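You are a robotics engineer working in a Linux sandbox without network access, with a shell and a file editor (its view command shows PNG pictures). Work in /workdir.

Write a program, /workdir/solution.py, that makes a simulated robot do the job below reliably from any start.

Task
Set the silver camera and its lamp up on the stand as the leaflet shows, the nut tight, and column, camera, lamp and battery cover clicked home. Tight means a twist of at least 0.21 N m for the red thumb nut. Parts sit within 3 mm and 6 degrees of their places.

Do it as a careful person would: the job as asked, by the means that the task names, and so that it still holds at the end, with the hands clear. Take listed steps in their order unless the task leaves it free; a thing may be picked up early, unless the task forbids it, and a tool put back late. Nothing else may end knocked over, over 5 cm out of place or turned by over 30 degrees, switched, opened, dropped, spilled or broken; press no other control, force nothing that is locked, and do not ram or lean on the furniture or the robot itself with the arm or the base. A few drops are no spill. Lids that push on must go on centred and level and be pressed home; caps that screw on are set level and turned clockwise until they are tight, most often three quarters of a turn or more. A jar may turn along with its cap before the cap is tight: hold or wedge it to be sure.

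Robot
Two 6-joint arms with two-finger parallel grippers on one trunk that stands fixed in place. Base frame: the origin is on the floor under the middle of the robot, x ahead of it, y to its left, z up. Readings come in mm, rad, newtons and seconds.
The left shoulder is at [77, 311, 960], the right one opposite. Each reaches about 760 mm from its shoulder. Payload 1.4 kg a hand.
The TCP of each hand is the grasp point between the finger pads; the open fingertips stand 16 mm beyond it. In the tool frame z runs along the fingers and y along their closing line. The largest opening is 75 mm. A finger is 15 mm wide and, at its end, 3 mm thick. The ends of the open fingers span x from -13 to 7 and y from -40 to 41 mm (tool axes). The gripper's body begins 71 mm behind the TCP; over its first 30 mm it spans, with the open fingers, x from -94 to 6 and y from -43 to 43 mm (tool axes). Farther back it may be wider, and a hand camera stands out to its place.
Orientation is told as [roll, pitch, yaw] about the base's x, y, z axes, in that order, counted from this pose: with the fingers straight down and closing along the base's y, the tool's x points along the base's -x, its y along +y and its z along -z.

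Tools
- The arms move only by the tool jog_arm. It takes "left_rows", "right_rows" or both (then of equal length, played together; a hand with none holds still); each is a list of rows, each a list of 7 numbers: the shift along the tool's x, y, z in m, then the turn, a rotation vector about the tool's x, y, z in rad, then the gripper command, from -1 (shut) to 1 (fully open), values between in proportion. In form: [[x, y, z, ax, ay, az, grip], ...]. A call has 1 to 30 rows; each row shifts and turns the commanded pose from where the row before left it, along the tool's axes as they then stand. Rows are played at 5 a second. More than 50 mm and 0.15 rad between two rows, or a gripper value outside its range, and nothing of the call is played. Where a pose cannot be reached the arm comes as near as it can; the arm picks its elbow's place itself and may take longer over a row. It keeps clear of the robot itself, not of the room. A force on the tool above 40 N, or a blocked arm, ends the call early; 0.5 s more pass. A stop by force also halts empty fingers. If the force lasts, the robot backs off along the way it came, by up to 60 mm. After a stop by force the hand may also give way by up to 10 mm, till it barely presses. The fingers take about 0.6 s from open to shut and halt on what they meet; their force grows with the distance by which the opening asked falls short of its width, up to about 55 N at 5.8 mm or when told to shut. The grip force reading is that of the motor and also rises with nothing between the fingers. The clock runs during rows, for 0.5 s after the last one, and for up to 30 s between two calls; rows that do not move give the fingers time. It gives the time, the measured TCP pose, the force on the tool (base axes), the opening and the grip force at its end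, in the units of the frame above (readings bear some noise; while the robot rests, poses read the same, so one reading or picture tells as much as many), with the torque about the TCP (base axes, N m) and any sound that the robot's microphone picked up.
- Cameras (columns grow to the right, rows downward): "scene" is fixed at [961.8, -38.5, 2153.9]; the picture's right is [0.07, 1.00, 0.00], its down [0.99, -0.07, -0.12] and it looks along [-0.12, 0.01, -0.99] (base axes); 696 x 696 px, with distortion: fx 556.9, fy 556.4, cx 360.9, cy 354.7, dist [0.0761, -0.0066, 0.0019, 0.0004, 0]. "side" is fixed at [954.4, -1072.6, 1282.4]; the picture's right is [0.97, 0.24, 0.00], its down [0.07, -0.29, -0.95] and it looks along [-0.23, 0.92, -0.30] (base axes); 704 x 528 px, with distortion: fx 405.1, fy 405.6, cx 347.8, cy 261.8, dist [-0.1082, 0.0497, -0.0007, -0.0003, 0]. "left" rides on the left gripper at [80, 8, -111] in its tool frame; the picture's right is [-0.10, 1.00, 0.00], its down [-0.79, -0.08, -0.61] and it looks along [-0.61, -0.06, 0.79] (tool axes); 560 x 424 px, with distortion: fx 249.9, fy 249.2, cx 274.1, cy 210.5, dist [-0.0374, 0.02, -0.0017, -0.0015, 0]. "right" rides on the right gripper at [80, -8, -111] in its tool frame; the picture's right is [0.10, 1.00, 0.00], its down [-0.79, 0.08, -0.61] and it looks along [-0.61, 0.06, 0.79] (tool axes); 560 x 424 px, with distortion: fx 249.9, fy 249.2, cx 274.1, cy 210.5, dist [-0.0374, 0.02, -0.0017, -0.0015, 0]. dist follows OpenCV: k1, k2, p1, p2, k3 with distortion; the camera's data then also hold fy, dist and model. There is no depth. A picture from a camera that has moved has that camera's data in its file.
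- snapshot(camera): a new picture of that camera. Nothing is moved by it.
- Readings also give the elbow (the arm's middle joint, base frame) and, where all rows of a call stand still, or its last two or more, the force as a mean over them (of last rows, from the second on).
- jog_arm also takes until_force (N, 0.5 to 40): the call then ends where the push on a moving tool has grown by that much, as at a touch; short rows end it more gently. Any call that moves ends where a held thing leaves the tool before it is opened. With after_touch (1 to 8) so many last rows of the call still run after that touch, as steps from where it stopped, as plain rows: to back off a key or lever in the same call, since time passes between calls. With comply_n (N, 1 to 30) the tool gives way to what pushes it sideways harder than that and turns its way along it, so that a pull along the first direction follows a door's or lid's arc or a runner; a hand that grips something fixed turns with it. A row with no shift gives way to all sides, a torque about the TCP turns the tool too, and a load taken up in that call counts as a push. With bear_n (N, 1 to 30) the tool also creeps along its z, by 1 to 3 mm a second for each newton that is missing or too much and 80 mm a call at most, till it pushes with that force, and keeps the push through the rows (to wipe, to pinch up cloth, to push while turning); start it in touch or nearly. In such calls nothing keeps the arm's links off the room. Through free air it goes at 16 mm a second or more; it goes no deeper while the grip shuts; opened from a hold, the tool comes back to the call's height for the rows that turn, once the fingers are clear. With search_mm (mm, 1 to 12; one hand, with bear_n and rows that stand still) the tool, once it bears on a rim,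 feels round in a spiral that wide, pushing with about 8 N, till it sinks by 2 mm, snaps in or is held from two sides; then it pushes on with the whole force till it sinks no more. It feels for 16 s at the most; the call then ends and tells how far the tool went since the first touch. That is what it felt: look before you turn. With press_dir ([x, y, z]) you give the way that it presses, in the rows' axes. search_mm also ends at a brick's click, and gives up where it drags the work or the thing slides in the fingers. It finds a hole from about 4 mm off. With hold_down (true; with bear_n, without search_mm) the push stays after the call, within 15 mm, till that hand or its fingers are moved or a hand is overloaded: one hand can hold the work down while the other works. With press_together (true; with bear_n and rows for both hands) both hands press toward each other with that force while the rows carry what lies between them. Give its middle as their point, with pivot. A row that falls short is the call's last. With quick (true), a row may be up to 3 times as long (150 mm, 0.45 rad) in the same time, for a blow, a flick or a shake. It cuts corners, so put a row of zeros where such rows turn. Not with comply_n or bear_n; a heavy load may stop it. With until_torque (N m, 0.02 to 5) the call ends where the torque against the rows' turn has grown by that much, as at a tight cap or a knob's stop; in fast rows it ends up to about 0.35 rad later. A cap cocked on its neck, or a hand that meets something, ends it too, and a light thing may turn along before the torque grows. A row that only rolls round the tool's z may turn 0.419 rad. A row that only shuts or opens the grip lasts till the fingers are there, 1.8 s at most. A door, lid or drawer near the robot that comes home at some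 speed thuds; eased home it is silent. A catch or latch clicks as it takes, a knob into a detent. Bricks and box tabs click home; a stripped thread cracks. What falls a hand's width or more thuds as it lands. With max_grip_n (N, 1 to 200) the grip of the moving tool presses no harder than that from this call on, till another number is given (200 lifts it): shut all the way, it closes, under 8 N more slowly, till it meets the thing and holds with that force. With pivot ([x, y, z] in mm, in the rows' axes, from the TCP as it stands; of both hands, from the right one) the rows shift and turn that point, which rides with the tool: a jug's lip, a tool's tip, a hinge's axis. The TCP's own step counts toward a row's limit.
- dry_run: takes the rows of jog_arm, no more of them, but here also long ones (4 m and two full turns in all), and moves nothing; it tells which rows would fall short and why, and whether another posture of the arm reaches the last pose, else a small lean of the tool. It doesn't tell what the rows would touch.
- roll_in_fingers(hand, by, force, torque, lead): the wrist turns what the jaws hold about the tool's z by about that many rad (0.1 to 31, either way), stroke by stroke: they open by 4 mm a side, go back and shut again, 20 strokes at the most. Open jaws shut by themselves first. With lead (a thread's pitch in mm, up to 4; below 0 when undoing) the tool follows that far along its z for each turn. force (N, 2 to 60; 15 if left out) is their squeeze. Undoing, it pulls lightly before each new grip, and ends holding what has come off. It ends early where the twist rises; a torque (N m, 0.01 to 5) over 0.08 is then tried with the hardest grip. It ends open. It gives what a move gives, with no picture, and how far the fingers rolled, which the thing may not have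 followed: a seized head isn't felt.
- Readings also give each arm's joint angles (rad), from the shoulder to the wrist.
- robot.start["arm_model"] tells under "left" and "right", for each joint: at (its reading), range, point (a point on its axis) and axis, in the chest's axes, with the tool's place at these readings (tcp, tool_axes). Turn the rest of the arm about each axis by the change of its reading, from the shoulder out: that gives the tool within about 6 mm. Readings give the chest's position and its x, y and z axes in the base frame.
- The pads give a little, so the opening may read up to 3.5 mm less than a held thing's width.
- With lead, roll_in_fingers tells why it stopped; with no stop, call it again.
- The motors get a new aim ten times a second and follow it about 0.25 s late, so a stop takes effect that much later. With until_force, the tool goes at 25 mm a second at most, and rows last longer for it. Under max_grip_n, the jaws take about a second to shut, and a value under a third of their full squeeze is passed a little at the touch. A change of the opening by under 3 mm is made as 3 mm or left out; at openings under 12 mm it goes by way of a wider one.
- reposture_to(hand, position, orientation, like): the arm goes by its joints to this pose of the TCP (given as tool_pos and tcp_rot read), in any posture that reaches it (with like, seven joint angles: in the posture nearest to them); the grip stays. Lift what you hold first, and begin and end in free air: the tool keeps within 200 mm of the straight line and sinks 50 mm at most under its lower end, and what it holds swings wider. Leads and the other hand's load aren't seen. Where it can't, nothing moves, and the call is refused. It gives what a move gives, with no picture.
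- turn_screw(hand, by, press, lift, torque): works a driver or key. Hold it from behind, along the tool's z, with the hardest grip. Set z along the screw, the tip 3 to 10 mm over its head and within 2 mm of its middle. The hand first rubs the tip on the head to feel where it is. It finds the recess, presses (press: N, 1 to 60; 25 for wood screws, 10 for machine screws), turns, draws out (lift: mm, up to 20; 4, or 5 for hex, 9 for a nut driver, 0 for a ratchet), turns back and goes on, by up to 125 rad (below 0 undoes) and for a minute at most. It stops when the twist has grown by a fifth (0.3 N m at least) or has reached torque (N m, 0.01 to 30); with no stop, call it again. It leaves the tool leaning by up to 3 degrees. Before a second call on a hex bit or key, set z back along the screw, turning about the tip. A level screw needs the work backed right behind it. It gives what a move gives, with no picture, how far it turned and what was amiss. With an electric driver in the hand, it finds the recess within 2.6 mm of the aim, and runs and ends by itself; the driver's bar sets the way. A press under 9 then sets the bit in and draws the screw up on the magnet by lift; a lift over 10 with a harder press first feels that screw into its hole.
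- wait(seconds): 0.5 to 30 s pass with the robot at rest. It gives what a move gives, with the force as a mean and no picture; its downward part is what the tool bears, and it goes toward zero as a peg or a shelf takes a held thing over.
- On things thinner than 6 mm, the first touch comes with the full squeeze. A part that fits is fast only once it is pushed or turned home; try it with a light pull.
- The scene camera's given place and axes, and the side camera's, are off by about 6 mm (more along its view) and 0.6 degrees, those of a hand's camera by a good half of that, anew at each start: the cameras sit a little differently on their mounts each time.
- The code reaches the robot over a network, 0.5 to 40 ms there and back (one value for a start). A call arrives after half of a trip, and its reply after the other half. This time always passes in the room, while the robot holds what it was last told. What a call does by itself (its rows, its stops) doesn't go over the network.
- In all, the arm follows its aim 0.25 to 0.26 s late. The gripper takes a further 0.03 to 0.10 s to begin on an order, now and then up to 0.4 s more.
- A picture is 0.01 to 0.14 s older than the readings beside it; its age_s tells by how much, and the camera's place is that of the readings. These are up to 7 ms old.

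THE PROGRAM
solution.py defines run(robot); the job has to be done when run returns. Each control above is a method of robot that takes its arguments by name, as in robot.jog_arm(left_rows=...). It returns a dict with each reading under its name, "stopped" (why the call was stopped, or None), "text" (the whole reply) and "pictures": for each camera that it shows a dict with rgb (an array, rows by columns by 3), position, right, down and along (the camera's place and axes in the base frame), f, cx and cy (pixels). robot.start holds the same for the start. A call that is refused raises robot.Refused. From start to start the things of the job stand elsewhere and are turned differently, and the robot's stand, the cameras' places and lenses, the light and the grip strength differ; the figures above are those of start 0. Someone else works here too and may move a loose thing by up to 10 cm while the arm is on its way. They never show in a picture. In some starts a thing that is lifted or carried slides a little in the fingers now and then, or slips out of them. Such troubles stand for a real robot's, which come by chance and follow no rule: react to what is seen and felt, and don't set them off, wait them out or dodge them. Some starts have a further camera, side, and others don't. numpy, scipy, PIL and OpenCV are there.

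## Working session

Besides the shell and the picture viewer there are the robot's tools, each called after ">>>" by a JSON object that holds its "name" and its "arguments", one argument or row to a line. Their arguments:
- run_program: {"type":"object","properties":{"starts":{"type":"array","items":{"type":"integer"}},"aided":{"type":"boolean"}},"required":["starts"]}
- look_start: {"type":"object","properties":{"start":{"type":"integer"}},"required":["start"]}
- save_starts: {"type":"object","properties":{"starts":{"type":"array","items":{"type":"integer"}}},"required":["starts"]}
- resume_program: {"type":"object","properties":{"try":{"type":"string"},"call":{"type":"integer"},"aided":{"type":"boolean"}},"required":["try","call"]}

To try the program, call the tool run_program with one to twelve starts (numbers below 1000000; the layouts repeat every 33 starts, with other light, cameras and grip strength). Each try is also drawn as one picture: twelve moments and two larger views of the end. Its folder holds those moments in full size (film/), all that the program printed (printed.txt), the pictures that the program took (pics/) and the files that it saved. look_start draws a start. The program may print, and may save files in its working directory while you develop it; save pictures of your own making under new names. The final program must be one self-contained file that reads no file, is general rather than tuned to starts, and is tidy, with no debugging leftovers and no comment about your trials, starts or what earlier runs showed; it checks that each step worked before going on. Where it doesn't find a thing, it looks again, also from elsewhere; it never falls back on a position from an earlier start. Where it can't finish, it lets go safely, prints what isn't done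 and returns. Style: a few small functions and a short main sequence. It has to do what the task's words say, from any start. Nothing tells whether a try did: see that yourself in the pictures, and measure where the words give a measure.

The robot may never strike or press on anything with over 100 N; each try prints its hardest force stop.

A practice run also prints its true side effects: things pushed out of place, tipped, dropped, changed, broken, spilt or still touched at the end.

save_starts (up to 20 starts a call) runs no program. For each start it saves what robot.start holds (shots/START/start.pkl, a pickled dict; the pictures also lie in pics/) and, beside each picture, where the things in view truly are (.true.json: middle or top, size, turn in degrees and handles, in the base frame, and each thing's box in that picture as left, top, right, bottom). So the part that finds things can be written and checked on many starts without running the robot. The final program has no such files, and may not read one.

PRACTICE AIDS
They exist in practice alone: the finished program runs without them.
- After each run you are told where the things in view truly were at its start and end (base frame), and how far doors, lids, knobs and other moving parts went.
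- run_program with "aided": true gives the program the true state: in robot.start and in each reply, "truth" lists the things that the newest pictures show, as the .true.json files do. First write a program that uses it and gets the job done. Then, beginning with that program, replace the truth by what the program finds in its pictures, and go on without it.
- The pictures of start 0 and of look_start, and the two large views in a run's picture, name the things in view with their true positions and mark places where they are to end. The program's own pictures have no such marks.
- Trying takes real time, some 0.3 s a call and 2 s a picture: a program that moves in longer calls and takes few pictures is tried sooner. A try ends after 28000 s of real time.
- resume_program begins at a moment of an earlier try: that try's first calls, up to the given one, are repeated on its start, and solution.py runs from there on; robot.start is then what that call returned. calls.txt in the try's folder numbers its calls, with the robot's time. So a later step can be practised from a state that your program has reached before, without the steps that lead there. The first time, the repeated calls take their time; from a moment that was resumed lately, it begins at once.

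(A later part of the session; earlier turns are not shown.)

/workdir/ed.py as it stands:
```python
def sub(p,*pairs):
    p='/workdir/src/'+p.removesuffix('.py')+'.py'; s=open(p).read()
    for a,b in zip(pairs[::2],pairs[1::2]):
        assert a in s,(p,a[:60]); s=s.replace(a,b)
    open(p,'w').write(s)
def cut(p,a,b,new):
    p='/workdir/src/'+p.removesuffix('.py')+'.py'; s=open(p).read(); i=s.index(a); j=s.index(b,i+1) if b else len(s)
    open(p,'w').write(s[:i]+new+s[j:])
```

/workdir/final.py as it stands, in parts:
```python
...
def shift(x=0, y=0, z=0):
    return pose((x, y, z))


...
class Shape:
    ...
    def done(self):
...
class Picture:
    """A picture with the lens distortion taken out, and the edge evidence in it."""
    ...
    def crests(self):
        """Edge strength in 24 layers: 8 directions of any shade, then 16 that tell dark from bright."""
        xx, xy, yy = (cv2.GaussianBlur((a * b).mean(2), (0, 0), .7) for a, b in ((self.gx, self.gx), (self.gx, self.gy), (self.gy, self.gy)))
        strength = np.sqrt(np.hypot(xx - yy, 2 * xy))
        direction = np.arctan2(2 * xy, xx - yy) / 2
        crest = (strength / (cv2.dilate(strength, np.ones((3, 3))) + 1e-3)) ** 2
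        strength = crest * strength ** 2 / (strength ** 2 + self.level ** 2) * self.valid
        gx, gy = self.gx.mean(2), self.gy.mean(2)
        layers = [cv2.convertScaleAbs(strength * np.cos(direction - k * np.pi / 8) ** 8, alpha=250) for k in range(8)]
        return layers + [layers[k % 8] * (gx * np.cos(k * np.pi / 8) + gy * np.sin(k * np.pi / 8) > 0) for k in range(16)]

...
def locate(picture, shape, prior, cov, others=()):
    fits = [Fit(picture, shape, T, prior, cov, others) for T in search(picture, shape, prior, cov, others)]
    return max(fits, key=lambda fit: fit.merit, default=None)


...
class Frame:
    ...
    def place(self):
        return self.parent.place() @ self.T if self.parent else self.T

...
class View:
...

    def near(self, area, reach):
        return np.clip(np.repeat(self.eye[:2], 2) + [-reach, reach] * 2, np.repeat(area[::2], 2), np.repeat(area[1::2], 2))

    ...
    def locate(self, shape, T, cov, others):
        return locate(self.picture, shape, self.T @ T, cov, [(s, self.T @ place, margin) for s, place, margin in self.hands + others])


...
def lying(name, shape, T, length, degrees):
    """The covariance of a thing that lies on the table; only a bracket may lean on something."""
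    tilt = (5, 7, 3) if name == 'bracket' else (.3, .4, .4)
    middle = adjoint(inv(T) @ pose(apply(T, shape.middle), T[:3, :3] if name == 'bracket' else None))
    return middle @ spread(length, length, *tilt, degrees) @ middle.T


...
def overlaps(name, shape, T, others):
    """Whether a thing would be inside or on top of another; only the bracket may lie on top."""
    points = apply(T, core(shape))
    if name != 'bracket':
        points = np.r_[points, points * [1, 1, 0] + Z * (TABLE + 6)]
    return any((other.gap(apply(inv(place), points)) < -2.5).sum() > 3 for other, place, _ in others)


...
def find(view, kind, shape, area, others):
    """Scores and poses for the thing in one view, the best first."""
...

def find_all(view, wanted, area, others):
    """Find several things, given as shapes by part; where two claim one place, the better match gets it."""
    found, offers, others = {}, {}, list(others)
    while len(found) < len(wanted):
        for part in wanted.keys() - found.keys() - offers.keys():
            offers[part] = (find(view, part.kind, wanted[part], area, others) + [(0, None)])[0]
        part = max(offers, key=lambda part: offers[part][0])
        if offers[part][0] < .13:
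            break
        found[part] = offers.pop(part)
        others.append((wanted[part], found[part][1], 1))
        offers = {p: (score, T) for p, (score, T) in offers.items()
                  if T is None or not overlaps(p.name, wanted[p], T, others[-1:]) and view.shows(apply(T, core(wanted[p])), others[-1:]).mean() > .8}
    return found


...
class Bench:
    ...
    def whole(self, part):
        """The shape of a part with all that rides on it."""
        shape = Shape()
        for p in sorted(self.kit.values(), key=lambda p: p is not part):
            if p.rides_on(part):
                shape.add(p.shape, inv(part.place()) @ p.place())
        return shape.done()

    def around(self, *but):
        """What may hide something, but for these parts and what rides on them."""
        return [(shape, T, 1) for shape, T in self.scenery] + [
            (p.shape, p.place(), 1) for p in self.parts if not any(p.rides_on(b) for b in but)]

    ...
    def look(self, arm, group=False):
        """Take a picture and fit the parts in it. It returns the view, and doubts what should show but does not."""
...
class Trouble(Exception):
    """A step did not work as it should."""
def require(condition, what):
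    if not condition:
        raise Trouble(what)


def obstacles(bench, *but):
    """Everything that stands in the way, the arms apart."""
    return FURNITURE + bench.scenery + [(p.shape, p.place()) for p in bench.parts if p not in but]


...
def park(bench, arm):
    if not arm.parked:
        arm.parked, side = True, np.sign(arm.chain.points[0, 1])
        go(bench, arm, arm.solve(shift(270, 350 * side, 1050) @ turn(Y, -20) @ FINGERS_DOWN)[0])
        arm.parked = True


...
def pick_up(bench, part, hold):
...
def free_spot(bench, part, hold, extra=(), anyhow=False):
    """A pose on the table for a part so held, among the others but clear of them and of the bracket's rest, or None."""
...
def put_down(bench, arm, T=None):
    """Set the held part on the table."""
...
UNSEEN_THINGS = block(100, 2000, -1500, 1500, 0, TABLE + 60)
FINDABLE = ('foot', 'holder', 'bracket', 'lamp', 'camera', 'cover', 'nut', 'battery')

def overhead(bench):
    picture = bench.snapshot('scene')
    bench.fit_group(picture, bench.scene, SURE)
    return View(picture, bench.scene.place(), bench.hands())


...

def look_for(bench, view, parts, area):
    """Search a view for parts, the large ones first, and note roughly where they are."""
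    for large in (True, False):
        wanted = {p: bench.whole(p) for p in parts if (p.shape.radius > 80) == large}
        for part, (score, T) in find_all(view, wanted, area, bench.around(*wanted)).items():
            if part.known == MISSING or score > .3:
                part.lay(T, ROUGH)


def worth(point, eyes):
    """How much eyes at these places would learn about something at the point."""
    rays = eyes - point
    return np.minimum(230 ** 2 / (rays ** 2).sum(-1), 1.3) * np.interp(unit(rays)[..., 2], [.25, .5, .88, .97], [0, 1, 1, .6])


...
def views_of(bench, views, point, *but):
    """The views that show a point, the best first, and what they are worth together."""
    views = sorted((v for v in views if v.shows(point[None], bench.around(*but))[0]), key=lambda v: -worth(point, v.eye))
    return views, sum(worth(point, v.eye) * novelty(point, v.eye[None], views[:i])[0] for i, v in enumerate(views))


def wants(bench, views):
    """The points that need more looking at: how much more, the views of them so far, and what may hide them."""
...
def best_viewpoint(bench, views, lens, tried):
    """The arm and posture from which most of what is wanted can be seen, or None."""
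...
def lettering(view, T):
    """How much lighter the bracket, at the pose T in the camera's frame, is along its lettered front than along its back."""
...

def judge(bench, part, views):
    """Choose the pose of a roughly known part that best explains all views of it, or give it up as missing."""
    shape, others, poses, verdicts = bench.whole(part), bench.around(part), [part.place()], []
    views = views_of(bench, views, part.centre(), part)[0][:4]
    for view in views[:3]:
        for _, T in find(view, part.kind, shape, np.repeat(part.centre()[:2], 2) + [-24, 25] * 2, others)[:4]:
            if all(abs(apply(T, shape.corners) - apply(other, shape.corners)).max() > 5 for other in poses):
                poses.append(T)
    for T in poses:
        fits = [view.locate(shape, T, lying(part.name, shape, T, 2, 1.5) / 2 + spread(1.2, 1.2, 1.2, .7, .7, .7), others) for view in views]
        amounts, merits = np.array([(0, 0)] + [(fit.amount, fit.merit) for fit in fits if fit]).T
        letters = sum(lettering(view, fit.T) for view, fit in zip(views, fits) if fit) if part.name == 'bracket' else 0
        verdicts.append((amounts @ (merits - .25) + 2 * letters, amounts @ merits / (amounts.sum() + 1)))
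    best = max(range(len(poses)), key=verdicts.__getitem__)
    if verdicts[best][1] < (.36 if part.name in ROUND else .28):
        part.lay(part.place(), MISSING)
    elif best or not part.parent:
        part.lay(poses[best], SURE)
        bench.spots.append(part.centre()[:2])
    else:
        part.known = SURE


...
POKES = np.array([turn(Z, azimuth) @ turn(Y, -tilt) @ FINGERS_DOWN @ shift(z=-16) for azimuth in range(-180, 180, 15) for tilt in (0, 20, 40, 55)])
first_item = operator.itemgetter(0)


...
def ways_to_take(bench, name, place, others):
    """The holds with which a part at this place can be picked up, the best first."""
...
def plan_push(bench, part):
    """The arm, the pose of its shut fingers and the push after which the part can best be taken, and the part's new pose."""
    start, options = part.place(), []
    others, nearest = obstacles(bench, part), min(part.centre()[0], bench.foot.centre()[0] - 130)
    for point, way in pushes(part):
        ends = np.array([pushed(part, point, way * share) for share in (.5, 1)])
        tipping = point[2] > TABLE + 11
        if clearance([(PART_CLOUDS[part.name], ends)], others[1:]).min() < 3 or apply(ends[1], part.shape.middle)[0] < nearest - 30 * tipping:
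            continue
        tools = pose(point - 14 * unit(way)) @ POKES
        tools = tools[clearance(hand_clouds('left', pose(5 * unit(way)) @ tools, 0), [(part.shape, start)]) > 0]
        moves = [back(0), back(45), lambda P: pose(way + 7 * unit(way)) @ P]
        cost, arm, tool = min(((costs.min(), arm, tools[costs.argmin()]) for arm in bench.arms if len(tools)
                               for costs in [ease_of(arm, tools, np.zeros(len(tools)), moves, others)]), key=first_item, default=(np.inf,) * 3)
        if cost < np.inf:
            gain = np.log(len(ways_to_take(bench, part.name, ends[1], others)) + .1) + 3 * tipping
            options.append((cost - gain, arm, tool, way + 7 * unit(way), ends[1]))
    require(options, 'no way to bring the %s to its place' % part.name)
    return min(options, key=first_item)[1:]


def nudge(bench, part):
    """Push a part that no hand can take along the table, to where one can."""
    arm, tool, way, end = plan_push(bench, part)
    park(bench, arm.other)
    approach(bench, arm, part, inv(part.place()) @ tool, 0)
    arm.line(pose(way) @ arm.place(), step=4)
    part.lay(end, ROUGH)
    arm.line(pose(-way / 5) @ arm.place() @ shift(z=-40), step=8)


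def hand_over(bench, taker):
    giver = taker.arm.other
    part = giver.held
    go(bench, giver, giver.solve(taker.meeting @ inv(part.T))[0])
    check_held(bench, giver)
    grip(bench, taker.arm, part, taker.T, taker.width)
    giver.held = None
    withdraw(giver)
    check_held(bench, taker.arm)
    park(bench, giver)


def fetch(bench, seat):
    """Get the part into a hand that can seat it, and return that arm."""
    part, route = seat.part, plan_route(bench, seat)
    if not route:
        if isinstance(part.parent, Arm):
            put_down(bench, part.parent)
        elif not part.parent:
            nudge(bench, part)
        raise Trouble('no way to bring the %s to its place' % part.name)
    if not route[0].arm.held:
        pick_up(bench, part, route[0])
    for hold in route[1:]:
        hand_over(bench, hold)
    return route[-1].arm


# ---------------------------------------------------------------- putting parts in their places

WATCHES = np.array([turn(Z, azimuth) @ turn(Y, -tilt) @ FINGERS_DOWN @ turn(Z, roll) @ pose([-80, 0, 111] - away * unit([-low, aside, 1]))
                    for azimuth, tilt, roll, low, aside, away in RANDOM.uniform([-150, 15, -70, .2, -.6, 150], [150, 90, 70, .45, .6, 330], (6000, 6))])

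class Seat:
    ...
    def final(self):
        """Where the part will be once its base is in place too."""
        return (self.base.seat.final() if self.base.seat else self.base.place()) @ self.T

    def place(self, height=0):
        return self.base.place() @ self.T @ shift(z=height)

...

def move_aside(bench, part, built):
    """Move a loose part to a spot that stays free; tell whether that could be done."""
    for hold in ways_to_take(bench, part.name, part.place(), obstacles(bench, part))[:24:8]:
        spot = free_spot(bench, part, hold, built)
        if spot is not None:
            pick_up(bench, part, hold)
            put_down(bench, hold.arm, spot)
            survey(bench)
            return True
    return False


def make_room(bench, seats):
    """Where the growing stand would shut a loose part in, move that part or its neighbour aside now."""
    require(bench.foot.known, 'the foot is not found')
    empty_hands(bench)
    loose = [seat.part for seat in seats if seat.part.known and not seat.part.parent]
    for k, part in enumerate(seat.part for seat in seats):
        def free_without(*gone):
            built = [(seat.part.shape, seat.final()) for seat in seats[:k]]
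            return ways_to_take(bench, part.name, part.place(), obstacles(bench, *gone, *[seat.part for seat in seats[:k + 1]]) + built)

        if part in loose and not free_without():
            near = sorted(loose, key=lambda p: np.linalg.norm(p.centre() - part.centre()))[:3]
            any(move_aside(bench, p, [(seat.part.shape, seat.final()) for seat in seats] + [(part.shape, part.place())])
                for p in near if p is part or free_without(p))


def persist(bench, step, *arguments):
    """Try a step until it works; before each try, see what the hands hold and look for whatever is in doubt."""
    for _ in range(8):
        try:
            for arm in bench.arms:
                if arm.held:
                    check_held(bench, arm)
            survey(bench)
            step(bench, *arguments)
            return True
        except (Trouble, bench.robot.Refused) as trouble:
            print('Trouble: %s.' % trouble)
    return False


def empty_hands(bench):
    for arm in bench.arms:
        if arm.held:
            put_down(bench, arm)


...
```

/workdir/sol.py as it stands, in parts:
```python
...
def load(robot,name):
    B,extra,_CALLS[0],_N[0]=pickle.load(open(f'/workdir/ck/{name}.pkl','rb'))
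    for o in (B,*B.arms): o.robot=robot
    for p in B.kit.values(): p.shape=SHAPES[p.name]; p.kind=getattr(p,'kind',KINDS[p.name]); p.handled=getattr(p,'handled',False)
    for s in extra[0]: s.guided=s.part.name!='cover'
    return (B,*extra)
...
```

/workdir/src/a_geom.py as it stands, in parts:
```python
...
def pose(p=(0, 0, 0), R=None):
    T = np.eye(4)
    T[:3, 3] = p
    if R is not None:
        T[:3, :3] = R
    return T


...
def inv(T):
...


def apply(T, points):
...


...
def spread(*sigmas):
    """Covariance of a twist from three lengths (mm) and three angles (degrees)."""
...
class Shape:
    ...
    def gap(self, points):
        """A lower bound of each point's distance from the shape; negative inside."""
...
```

```bash
cd /workdir && python - <<'E'
from ed import *
cut('m_survey','def look_for(','def worth(','''def look_for(bench, view, parts, area, least):
    """Search a view for parts, the large ones first, and note roughly where they are."""
    for large in (True, False):
        wanted = {p: bench.whole(p) for p in parts if (p.shape.radius > 80) == large}
        for part, (score, T) in find_all(view, wanted, area, bench.around(*wanted), least).items():
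            log('   found', part.name, '%.2f' % score, T[:3, 3])
            if part.known == MISSING or score > .3:
                part.lay(T, ROUGH)


def look_again(bench, part, views, ghosts):
    """Search all views so far once more for a part, but not at the poses where it was wrongly taken to be."""
    shape = bench.whole(part)
    others = bench.around(part) + [(shape, T, 1) for T in ghosts]
    offers = [offer for view in views for offer in find(view, part.kind, shape, view.near(WORK_AREA), others)[:1]]
    score, T = max(offers, key=first_item, default=(0, None))
    if score > .25:
        log('   found', part.name, '%.2f' % score, T[:3, 3], 'again')
        part.lay(T, ROUGH)


''')
cut('m_survey','def judge(',None,'''def judge(bench, part, start, views):
    """The merit of the pose, at or near the start, that best explains all views of a part, and that pose."""
    shape, others, poses, verdicts = bench.whole(part), bench.around(part), [start], []
    centre = apply(start, part.shape.middle)
    views = views_of(bench, views, centre, part)[0][:4]
    for view in views[:3]:
        for _, T in find(view, part.kind, shape, np.repeat(centre[:2], 2) + [-24, 25] * 2, others)[:4]:
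            if all(abs(apply(T, shape.corners) - apply(other, shape.corners)).max() > 5 for other in poses):
                poses.append(T)
    for T in poses:
        fits = [view.locate(shape, T, lying(part.name, shape, T, 2, 1.5) / 2 + spread(1.2, 1.2, 1.2, .7, .7, .7), others) for view in views]
        amounts, merits = np.array([(0, 0)] + [(fit.amount, fit.merit) for fit in fits if fit]).T
        letters = sum(lettering(view, fit.T) for view, fit in zip(views, fits) if fit) if part.name == 'bracket' else 0
        verdicts.append((amounts @ (merits - .25) + 2 * letters, amounts @ merits / (amounts.sum() + 1)))
    best = max(range(len(poses)), key=verdicts.__getitem__)
    log('   judge', part.name, len(views), 'best', best, *['%.0f/%.2f' % v for v in sorted(verdicts)[::-1][:3]], poses[best][:3, 3])
    return verdicts[best][1], poses[best]


def confirm(bench, part, starts, views, least):
    """Settle a part at the best pose near these starts if that has the least merit, else count it missing."""
    merit, T = max((judge(bench, part, start, views) for start in starts), key=first_item)
    if part.parent and merit > PASSABLE and T is starts[0]:
        part.known = SURE
    elif merit > least:
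        part.lay(T, SURE)
        bench.spots.append(part.centre()[:2])
    else:
        part.lay(T, MISSING)


def survey(bench):
    """Find every part that is missing or in doubt: from above, then with the hand cameras from several sides."""
    def having(known):
        return [p for p in bench.kit.values() if p.known == known]

    if len(having(SURE)) == len(bench.kit):
        return
    for arm in bench.arms:
        park(bench, arm)
    above, views, tried, ghosts = overhead(bench), [], [], collections.defaultdict(list)
    look_for(bench, above, [p for p in having(MISSING) + having(ROUGH) if p.name in FINDABLE], WORK_AREA, .13)
    lens, choice = {arm: Picture(bench.robot.start['pictures'][arm.side]) for arm in bench.arms}, True
    while having(ROUGH) or having(MISSING) and choice:
        choice = len(tried) < 30 and best_viewpoint(bench, views, lens, tried)
        if choice:
            arm, index, q = choice
            tried.append(index)
            with contextlib.suppress(Trouble):
                park(bench, arm.other)
                go(bench, arm, q, [UNSEEN_THINGS])
                views += [view for view in [bench.look(arm, True)] if view.placed]
                for view in views[-1:]:
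                    look_for(bench, view, having(MISSING), view.near(WORK_AREA), .25)
        unfinished = [point for point, *_ in wants(bench, views)] if choice else []
        for part in having(ROUGH):
            if not any(np.allclose(point, part.centre()) for point in unfinished):
                confirm(bench, part, [part.place()], views, CONVINCING)
                if part.known == MISSING:
                    ghosts[part.name].append(part.place())
                    if len(ghosts[part.name]) < 6:
                        look_again(bench, part, [above] + views, ghosts[part.name])
    for part in having(MISSING):
        if ghosts[part.name]:
            confirm(bench, part, ghosts[part.name], views, PASSABLE + .08 * (part.name in ROUND))
''')
sub('m_survey',"FINDABLE = (","CONVINCING, PASSABLE = .46, .28\nFINDABLE = (")
sub('h_find','''    def near(self, area, reach):
''','''    def near(self, area):
        """The part of an area that lies close enough to be searched."""
        reach = max(330, self.eye[2] - TABLE)
''','''        points = np.r_[points, points * [1, 1, 0] + Z * (TABLE + 6)]
    return any((other.gap(apply(inv(place), points)) < -2.5).sum() > 3 for other, place, _ in others)''',
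'''        points = np.array([points * [1, 1, 0] + Z * z for z in np.arange(TABLE + 4, points[:, 2].max() + 4, 4)])
    return any((other.gap(apply(inv(place), points.reshape(-1, 3))) < -2.5).reshape(-1, 24).any(0).sum() > 3 for other, place, _ in others)''',
'def find_all(view, wanted, area, others):','def find_all(view, wanted, area, others, least):','< .13:','< least:')
sub('n_route','first_item = operator.itemgetter(0)\n','')
E
cat ed.py; sed -n 1,22p src/a_geom.py; grep -n "near(\|find_all\|judge(" src/*.py | grep -v m_survey
```

```text
def sub(p,*pairs):
    p='/workdir/src/'+p.removesuffix('.py')+'.py'; s=open(p).read()
    for a,b in zip(pairs[::2],pairs[1::2]):
        assert a in s,(p,a[:60]); s=s.replace(a,b)
    open(p,'w').write(s)
def cut(p,a,b,new):
    p='/workdir/src/'+p.removesuffix('.py')+'.py'; s=open(p).read(); i=s.index(a); j=s.index(b,i+1) if b else len(s)
    open(p,'w').write(s[:i]+new+s[j:])
import collections
import contextlib
import functools
import itertools
import operator

import cv2
import numpy as np
from scipy.spatial import ConvexHull
from scipy.spatial.distance import cdist
from scipy.spatial.transform import Rotation

DEG = np.pi / 180
X, Y, Z = np.eye(3)


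# ---------------------------------------------------------------- poses (4 x 4, mm)

def pose(p=(0, 0, 0), R=None):
    T = np.eye(4)
    T[:3, 3] = p
    if R is not None:
src/h_find.py:12:    def near(self, area):
src/h_find.py:128:def find_all(view, wanted, area, others, least):
```

```bash
cd /workdir && cat src/o_fit.py
```

```text
# ---------------------------------------------------------------- putting parts in their places

WATCHES = np.array([turn(Z, azimuth) @ turn(Y, -tilt) @ FINGERS_DOWN @ turn(Z, roll) @ pose([-80, 0, 111] - away * unit([-low, aside, 1]))
                    for azimuth, tilt, roll, low, aside, away in RANDOM.uniform([-150, 15, -70, .2, -.6, 150], [150, 90, 70, .45, .6, 330], (6000, 6))])


class Seat:
    """Where a part belongs on its base, and three heights over it: clear of everything, first touch, and for letting go."""

    def __init__(self, part, base, place, clear, depth, drops=(0,), snaps=False, guided=True):
        self.part, self.base, self.T, self.snaps, self.guided = part, base, pose(place), snaps, guided
        self.clear, self.depth, self.drops = clear, depth, drops
        self.entered = self.clicked = False
        self.tries, part.seat = 0, self

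    def final(self):
        """Where the part will be once its base is in place too."""
        return (self.base.seat.final() if self.base.seat else self.base.place()) @ self.T

    def place(self, height=0):
        return self.base.place() @ self.T @ shift(z=height)

    def error(self):
        """The part's offset from home (mm and rad), in the seat's axes."""
        return twist_of(inv(self.place()) @ self.part.place())

    def height(self):
        return self.error()[2]

    def astray(self):
        return np.hypot(*self.error()[:2])

    def home(self):
        return self.clicked if self.snaps else self.astray() < 3.5 and self.height() < 3 and abs(self.error()[3:5]).max() < 5 * DEG


def watch(bench, arm, seat, tools):
    """Bring a free hand to where its camera sees the seat from another side, clear of the other hand at these tool poses."""
    worker, hover = arm.other, seat.place(seat.depth + 3)
    target, busy = hover[:3, 3], [arm_obstacles(worker, worker.solve(T)[0], eased(worker.width)) for T in tools]
    q, slack = arm.solve(pose(target) @ WATCHES)
    ok = slack > .12
    ok[ok] = clearance(arm_clouds(arm, q[ok], arm.opening), obstacles(bench) + sum(busy, []), 39, 38) > 38
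    if ok.any():
        eyes = (pose(target) @ WATCHES[ok] @ arm.camera.T)[:, :3, 3]
        stand = [p for p in bench.parts if p.root() is bench.foot and p is not seat.part]
        near = np.concatenate([apply(p.place(), PART_CLOUDS[p.name].points) for p in stand])
        near = near[np.argsort(np.linalg.norm(near - target, axis=1))[:180:12]]
        seen = (share_seen(apply(hover, core(seat.part.shape)), eyes, busy[0] + [(p.shape, p.place()) for p in stand])
                * share_seen(near, eyes, busy[0] + [(seat.part.shape, hover)]))
        across = np.linalg.norm(np.cross(unit(eyes - target), unit(apply(tools[0], worker.camera.T[:3, 3]) - target)), axis=1)
        gain = (seen + .05) * (across + .3) / np.linalg.norm(eyes - target, axis=1) * RANDOM.uniform(.8, 1, len(eyes))
        log('  watch', ok.sum(), 'seen %.2f across %.2f' % (seen[gain.argmax()], across[gain.argmax()]), eyes[gain.argmax()] - target)
        with contextlib.suppress(Trouble):
            go(bench, arm, q[ok][gain.argmax()], sum(busy, []), alone=True)


def eyes_on(arm):
    """The working hand and, if it is watching, the other."""
    return [eye for eye in (arm.other, arm) if not eye.parked]


def line_up(bench, arm, seat, height, look):
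    """Bring the held part to a height over its seat, and tell whether it got there."""
    part = seat.part
    arm.line(seat.place(height) @ inv(part.T), step=6)
    arm.settle(seat.place(height), part.T, tries=4)
    if look:
        part.loosen(part.sliding(.5))
        must_see(bench, seat.base, *eyes_on(arm))
        require(seat.astray() < 8 and abs(seat.error()[3:]).max() < 10 * DEG, 'the %s has slid in the fingers' % part.name)
        arm.settle(seat.place(height), part.T)
    log('  lined', height, sc(inv(seat.place()) @ part.place()), np.sqrt(bench.belief.relative(seat.base, part)[2].diagonal()[:3]))
    return seat.astray() < 3 and abs(seat.height() - height) < 4


def guide_in(bench, arm, seat, doubt):
    """Lower the held part onto its seat, at first without pushing, then nudge it toward the middle; tell whether it sank in."""
    part, mouth, aside = seat.part, seat.depth, np.r_[RANDOM.uniform(-doubt, doubt, 2), 0]
    for height in np.linspace(seat.height(), mouth + 3, int(abs(seat.height() - mouth - 3) / 15) + 2)[1:]:
        if not any(line_up(bench, arm, seat, height, height < mouth + 4) for _ in range(2)):
            return False
    arm.settle(seat.place(mouth + 2) @ pose(aside), part.T, tolerance=(.5, .5, 1.2, 1.2, 1.2, 1))
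    for height in np.arange(mouth - 1, max(mouth - 12, -2), -2.5):
        arm.bear(seat.place(height) @ pose(aside), part.T, 0 * Z)
        log('  lower', sc(inv(seat.place()) @ part.place()), arm.wrench[:3])
        if seat.height() > height + 3:
            break
    for k, side_force in enumerate((0, 1.5, 2, 0, 2, 2.5)):
        if seat.height() < mouth - 3 or seat.astray() > 4:
            break
        if k == 3:
            must_see(bench, seat.base, *eyes_on(arm))
        error = seat.error()
        push = unit(aside - error[:3] * [1, 1, 0]) * side_force - 4 * Z
        arm.bear(seat.place(error[2] - 2) @ shift(*error[:2] * (k == 0)), part.T, seat.place()[:3, :3] @ push, rows=2)
        log('  feel', k, sc(inv(seat.place()) @ part.place()), arm.wrench[:3])
    return seat.height() < mouth - 3 and seat.astray() < 4


def slide_down(arm, seat, height):
    """Let the part run down its guide under a light push, as far as it will; tell whether it kept to the guide."""
    for force in (3, 3, 3, 3, 3, 4, 5, 6, 7):
        left = seat.height() - height
        log('  slide', sc(inv(seat.place()) @ seat.part.place()), arm.wrench[:3])
        if left < 1.5 or seat.astray() > 7:
            break
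        arm.bear(seat.place(height + max(left - 10, 0)), seat.part.T, -Z * force * (left < 30 or force > 3), rows=3)
    return seat.astray() < (7 if seat.guided else 2.2)


def press(arm, at, forces):
    """Push down with each force in turn, easing off in between, until something clicks."""
    for force in forces:
        rest, effort = arm.q + arm.neutral(), arm.effort(-Z * force, at)
        effort += np.clip(effort, -arm.lag, arm.lag)
        if arm.clicked or arm.command(rest + np.outer([.2, .4, .6, .8, 1, 1, .8, .6, .4, .2, .05], effort))['stopped']:
            break
        log('  press', force, arm.wrench[:3], sc(inv(arm.held.seat.place()) @ arm.held.place()) if arm.held else '')
    return arm.clicked


def check_seated(bench, arm, seat):
    """See how the part sits on its base. Unless it has clicked or is all but hidden in its bore, it has to show."""
    part, left = seat.part, max(seat.height(), 6)
    bench.foot.loosen(ON_TABLE)
    for height, doubt in ((0, 2), (left, left / 2))[:2 - seat.clicked]:
        part.reset(seat.base, seat.T @ shift(z=height), spread(.8, .8, doubt, 1, 1, 2) * (1 if seat.guided else 3))
        part.known = SURE
        seen = [part in bench.look(eye).seen for eye in eyes_on(arm)]
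        log('  seated', part.name, seen, sc(inv(seat.place()) @ part.place()))
        if any(seen):
            return
    part.reset(seat.base, seat.T, spread(.4, .4, 2, 1, 1, 1))
    if not seat.clicked and part.name != 'battery':
        part.lay(part.place(), MISSING)
        raise Trouble('the %s is not seen in its place' % part.name)


def look_at_seat(bench, seat):
    """Check once more, from a new side, that a part is in its seat."""
    arm = bench.arms[RANDOM.integers(2)]
    park(bench, arm.other)
    watch(bench, arm, seat, [arm.other.place()])
    check_seated(bench, arm, seat)


def insert(bench, arm, seat, drop):
    """Try a few times to get the held part all the way in; tell whether it is in its guide at least."""
    forces = (18, 23, 27, 31) if seat.snaps and arm.width != LENS else ()
    inside = arm.clicked = False
    for attempt in range(4):
        inside = guide_in(bench, arm, seat, .55 * attempt) and slide_down(arm, seat, drop + 3 * seat.snaps)
        if arm.clicked or inside and (not forces or press(arm, seat.part.T, forces[:2 + attempt])):
            return True
    return inside


def put_in(bench, arm, seat):
    """Carry the held part to its seat, guide it in and let go."""
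    part = seat.part
    cost, which, drop = (a[0] for a in placing(bench, arm, seat, inv(part.T)[None], np.array([arm.width]), True))
    require(np.isfinite(cost), 'the %s is held awkwardly' % part.name)
    seat.T, seat.entered = seat.T @ which, False
    park(bench, arm.other)
    go(bench, arm, arm.solve(seat.place(seat.clear) @ inv(part.T))[0])
    check_held(bench, arm)
    tool = seat.place(drop) @ inv(part.T)
    watch(bench, arm.other, seat, [up(seat.depth + 3 - drop)(tool), back(45)(tool), up(seat.clear - drop)(tool)])
    try:
        must_see(bench, seat.base, *eyes_on(arm))
        line_up(bench, arm, seat, seat.clear, False)
        require(seat.astray() < 8 and insert(bench, arm, seat, drop) and filled(arm), 'the %s does not go in' % part.name)
    except Trouble:
        if arm.held:
            arm.line(up(max(seat.clear - seat.height(), 0))(arm.place()), step=6)
        raise
    seat.entered, seat.clicked = True, seat.snaps and arm.clicked
    let_go(arm, seat.base)
    check_seated(bench, arm, seat)


def tamp(bench, seat):
    """Press on top of a part that sits in its seat but is not home, with the tips of the shut fingers."""
    part, tip = seat.part, shift(z=16)
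    top = part.shape.corners[abs(part.shape.corners[:, 0]) < 30, 2].max(initial=part.shape.solids[0][1][:, 2].max())
    tools = pose(apply(part.place(), Z * (top + 7))) @ POKES
    costs = [ease_of(arm, tools, np.zeros(len(tools)), [back(0), back(45)], obstacles(bench)) + tools[:, 2, 2] for arm in bench.arms]
    require(np.isfinite(costs).any(), 'no way to press on the %s' % part.name)
    side, best = np.unravel_index(np.argmin(costs), np.shape(costs))
    arm, hold = bench.arms[side], inv(part.place()) @ tools[best]
    park(bench, arm.other)
    approach(bench, arm, part, hold, 0)
    spot = arm.place() @ tip
    for depth in np.arange(4, 11 + seat.height(), 4):
        arm.bear(shift(z=-depth) @ spot, tip, 0 * Z)
    arm.clicked = False
    seat.clicked = press(arm, tip, (18, 23, 27, 31, 34) if seat.snaps else (6,)) and seat.snaps
    arm.line(shift(z=8) @ arm.place() @ shift(z=-40), step=8, hold=2)
    check_seated(bench, arm, seat)


def install(bench, seat):
    """Do one step of the leaflet, or what is left of it. A part that will not go home is pressed on and set in afresh by turns."""
    part, seat.tries = seat.part, seat.tries + 1
    require(bench.foot.known == SURE, 'the foot is not found')
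    if seat.entered and part.known == MISSING:
        look_at_seat(bench, seat)
    require(part.known == SURE, 'the %s is not found' % part.name)
    may_poke = seat.guided or seat.tries > 4
    if part.parent is not seat.base or not seat.home() and (seat.tries % 2 == 0 or not may_poke):
        try:
            put_in(bench, fetch(bench, seat), seat)
        except Trouble:
            if seat.tries % 2 == 0 and isinstance(part.parent, Arm) and filled(part.parent):
                put_down(bench, part.parent)
            raise
    if not seat.home() and may_poke:
        tamp(bench, seat)
    require(seat.home(), 'the %s is not home' % part.name)
    part.reset(seat.base, seat.T @ shift(z=np.clip(seat.height(), -5, 0) if part.name == 'nut' else 0), spread(.2, .2, .2, .2, .2, .5))


# ---------------------------------------------------------------- the thumb nut

def nut_hold(azimuth, tilt):
    return shift(z=10.5) @ turn(Z, azimuth) @ turn(Y, -tilt) @ FINGERS_DOWN @ FINGERTIP


def plan_strokes(bench, nut):
    """The arm and the holds, 20 degrees apart and clockwise, that give the longest free stroke."""
    options = []
    for arm, tilt in itertools.product(bench.arms, (30, 38, 45, 52, 60)):
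        holds = np.array([inv(pose(R=nut.place()[:3, :3])) @ nut_hold(a, tilt) for a in range(180, -180, -5)])
        costs = ease_of(arm, nut.place() @ holds, np.full(len(holds), 46), [back(0), back(45), up(9.1 - nut.T[2, 3])], obstacles(bench, nut))
        for free, run in itertools.groupby(range(len(holds)), lambda i: costs[i] < np.inf):
            run = list(run)
            margin = max(len(run) - 25, 4) // 2
            options.append((free * min(len(run), 29) - abs(tilt - 42) / 10, arm, holds[run[margin:-margin][:25:4]]))
    _, arm, holds = max(options, key=lambda option: option[0])
    require(len(holds) > 1, 'no room to turn the nut')
    return arm, holds


def twist_by(arm, nut, hold, degrees, push=0):
    """Turn the hand about the nut's axis, from the hold on; return the torque that is then felt."""
    steps = np.linspace(0, degrees, int(abs(degrees) / 7) + 2)[1:]
    arm.follow(arm.solve(np.array([nut.place() @ turn(Z, a) @ hold for a in steps]))[0], push=-Z * push)
    return arm.wrench[5]


def tight(felt):
    return np.mean(felt[-2:]) > .33 or np.mean(felt[-5:]) > .28


def fasten(bench, seat):
    """Put the nut on, unless it is seen to be on already, and tighten it."""
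    if not (seat.entered and seat.part.parent is seat.base and seat.home()):
        install(bench, seat)
    try:
        screw_tight(bench, seat.part)
    except Trouble:
        look_at_seat(bench, seat)
        raise


def screw_tight(bench, nut):
    """Run the nut down stroke by stroke, and in small steps once the twist grows, until it is tight."""
    arm, holds = plan_strokes(bench, nut)
    park(bench, arm.other)
    approach(bench, arm, nut, holds[0], wide(30))
    idle = [[twist_by(arm, nut, hold, -20)] for hold in holds[:-1]]
    log('  air', np.ravel(idle) / 10)
    turned, felt = 20 * len(idle), [0] * 5
    for stroke in range(240 // len(holds)):
        twist_by(arm, nut, turn(Z, -turned) @ holds[0], turned)
        arm.resync()
        bench.foot.loosen(ON_TABLE)
        must_see(bench, nut, arm)
        arm.settle(nut.place() @ holds[0], tolerance=(1.5, 1, 1.5, 2.5, 2.5, 2.5), tries=3)
        require(abs(inv(nut.place() @ holds[0]) @ arm.place())[:3, 3].max() < 6, 'the fingers do not get round the nut')
        close_on(arm, nut, 30, 30)
        turned = 0; first = len(felt)
        while turned < 20 * len(idle) and not tight(felt):
            readings, fine = idle[turned // 20], max(felt[-3:]) > .11
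            step = 5 if fine else 20 - turned % 20
            torque = twist_by(arm, nut, turn(Z, -turned) @ holds[0], -step, 4 if fine else 1)
            turned += step
            felt.append(torque - np.median(readings))
            if felt[-1] < .11 and not fine:
                readings.append(torque)
        log('  stroke', stroke, np.array(felt[first:]) / 10, arm.squeeze, sc(inv(nut.place() @ turn(Z, -turned) @ holds[0]) @ arm.place())[:3])
        arm.command([arm.q + arm.neutral()])
        nut.T = nut.T @ shift(z=-min(turned / 360, nut.T[2, 3] - 9.1))
        if tight(felt):
            break
        arm.set_grip(42)
    withdraw(arm)
    require(tight(felt), 'the nut does not get tight')


def seats_of(parts):
    """The leaflet's steps, in their order."""
    foot, bracket, lamp = parts['foot'], parts['bracket'], parts['lamp']
    return [Seat(parts['column'], foot, (0, 0, 12.3), 54, 32.7, snaps=True),
            Seat(bracket, foot, (0, 0, 122.5), 39, 7),
            Seat(parts['nut'], bracket, (0, 0, 14.5), 27, 5.3),
            Seat(lamp, bracket, (60, 0, 9.1), 32, 7.9, snaps=True),
            Seat(parts['battery'], lamp, (15, 0, 27.5), 64, 42.5, (3, 8, 14)),
            Seat(parts['battery2'], lamp, (-15, 0, 27.5), 64, 42.5, (3, 8, 14)),
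            Seat(parts['cover'], lamp, (0, 0, 70), 28, 8, snaps=True, guided=False),
            Seat(parts['filter'], lamp, (0, -20, 4.3), 95, 57.7, (0, 6, 14)),
            Seat(parts['diffuser'], lamp, (0, -28, 4.3), 99, 57.7, (0, 6, 14)),
            Seat(parts['camera'], bracket, (-68, 0, 9.1), 33, 7.9, snaps=True)]
```

```bash
cd /workdir && python - <<'E'
from ed import *
sub('a_geom','X, Y, Z = np.eye(3)\n','X, Y, Z = np.eye(3)\nfirst_item = operator.itemgetter(0)\n')
cut('p_main','def move_aside(','def persist(','''def make_room(bench, seats):
    """Where the growing stand would shut a loose part in, move that part or its neighbour aside now."""
    require(bench.foot.known, 'the foot is not found')
    empty_hands(bench)
    for k, part in enumerate(seat.part for seat in seats):
        if part.known and not part.parent and not ways_after(bench, part, seats[:k]):
            unblock(bench, part, seats[:k])


''')
sub('p_main','range(8)','range(12)')
sub('n_route','''    require(options, 'no way to bring the %s to its place' % part.name)
''','',
'''    return min(options, key=first_item)[1:]


def nudge(bench, part):
    """Push a part that no hand can take along the table, to where one can."""
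    arm, tool, way, end = plan_push(bench, part)
''','''    return min(options, key=first_item, default=(None,) * 5)[1:]


def nudge(bench, part):
    """Push a part that no hand can take along the table, to where one can; tell whether there was a way to."""
    arm, tool, way, end = plan_push(bench, part)
    if arm is None:
        return False
''','''shift(z=-40), step=8)


def hand_over''','''shift(z=-40), step=8)
    return True


def move_aside(bench, part, taken):
    """Move a loose part to a spot that stays free; tell whether that could be done."""
    for hold in ways_to_take(bench, part.name, part.place(), obstacles(bench, part))[:24:8]:
        spot = free_spot(bench, part, hold, taken)
        if spot is not None:
            pick_up(bench, part, hold)
            put_down(bench, hold.arm, spot)
            survey(bench)
            return True
    return False


def ways_after(bench, part, seats, *gone):
    """The ways to take a part once these seats are filled and these other parts are gone."""
    built = [(seat.part.shape, seat.final()) for seat in seats]
    return ways_to_take(bench, part.name, part.place(), obstacles(bench, part, *gone, *[seat.part for seat in seats]) + built)


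def neighbours(bench, part):
    """A loose part and the loose parts nearest to it."""
    distances = {p: np.linalg.norm(p.centre() - part.centre()) for p in bench.parts if p.seat and not p.parent}
    return [p for p in sorted(distances, key=distances.get)[:3] if distances[p] < 200]


def unblock(bench, part, seats=()):
    """Move aside a part that cannot be fetched once these seats are filled, or a neighbour that is in the way."""
    taken = [(p.shape, p.seat.final()) for p in bench.kit.values() if p.seat] + [(part.shape, part.place())]
    return any(move_aside(bench, p, taken) for p in neighbours(bench, part) if p is part or ways_after(bench, part, seats, p))


def hand_over''',
'''        elif not part.parent:
            nudge(bench, part)
        raise Trouble('no way to bring the %s to its place' % part.name)''',
'''        elif not (part.parent or unblock(bench, part) or nudge(bench, part)):
            for p in neighbours(bench, part):
                p.known = ROUGH
        raise Trouble('the %s cannot be brought to its place as it lay' % part.name)''')
E
grep -n "" runs/059_start91/calls.txt | sed -n '1,3p'; ls runs/059_start91/pics | grep -c png; ls runs/059_start91/pics | grep scene.png | sort -n | tr '\n' ' '
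```

```text
1:1 0.9 s snapshot
2:2 7.3 s reposture_to
3:3 10.7 s jog_arm
227
000_scene.png 001_scene.png 008_scene.png 713_scene.png 786_scene.png 1037_scene.png 1071_scene.png 1096_scene.png 1121_scene.png 1140_scene.png 1163_scene.png 
```

```bash
cd /workdir && rm -f v/a.png && python - <<'E'
import cv2,numpy as np,json
ims=[]
for n in ('786','1037','1071','1096','1121','1140','1163'):
    f=f'runs/059_start91/pics/{n}_scene'; d=json.load(open(f+'.json')); im=cv2.imread(f+'.png')
    r=np.array([560,200,760])-d['position']; x=d['f']*(r@d['right'])/(r@d['along'])+d['cx']; y=d['f']*(r@d['down'])/(r@d['along'])+d['cy']
    h=int(200*d['f']/np.linalg.norm(r)); x,y=int(x),int(y)
    c=cv2.resize(im[y-h:y+h,x-h:x+h],(380,380),interpolation=cv2.INTER_CUBIC); cv2.putText(c,n,(5,25),0,.8,(0,255,255),2); ims.append(c)
ims.append(ims[0]*0)
cv2.imwrite('v/a.png',np.vstack([np.hstack(ims[:4]),np.hstack(ims[4:])]))
E
```

```text
(no output)
```

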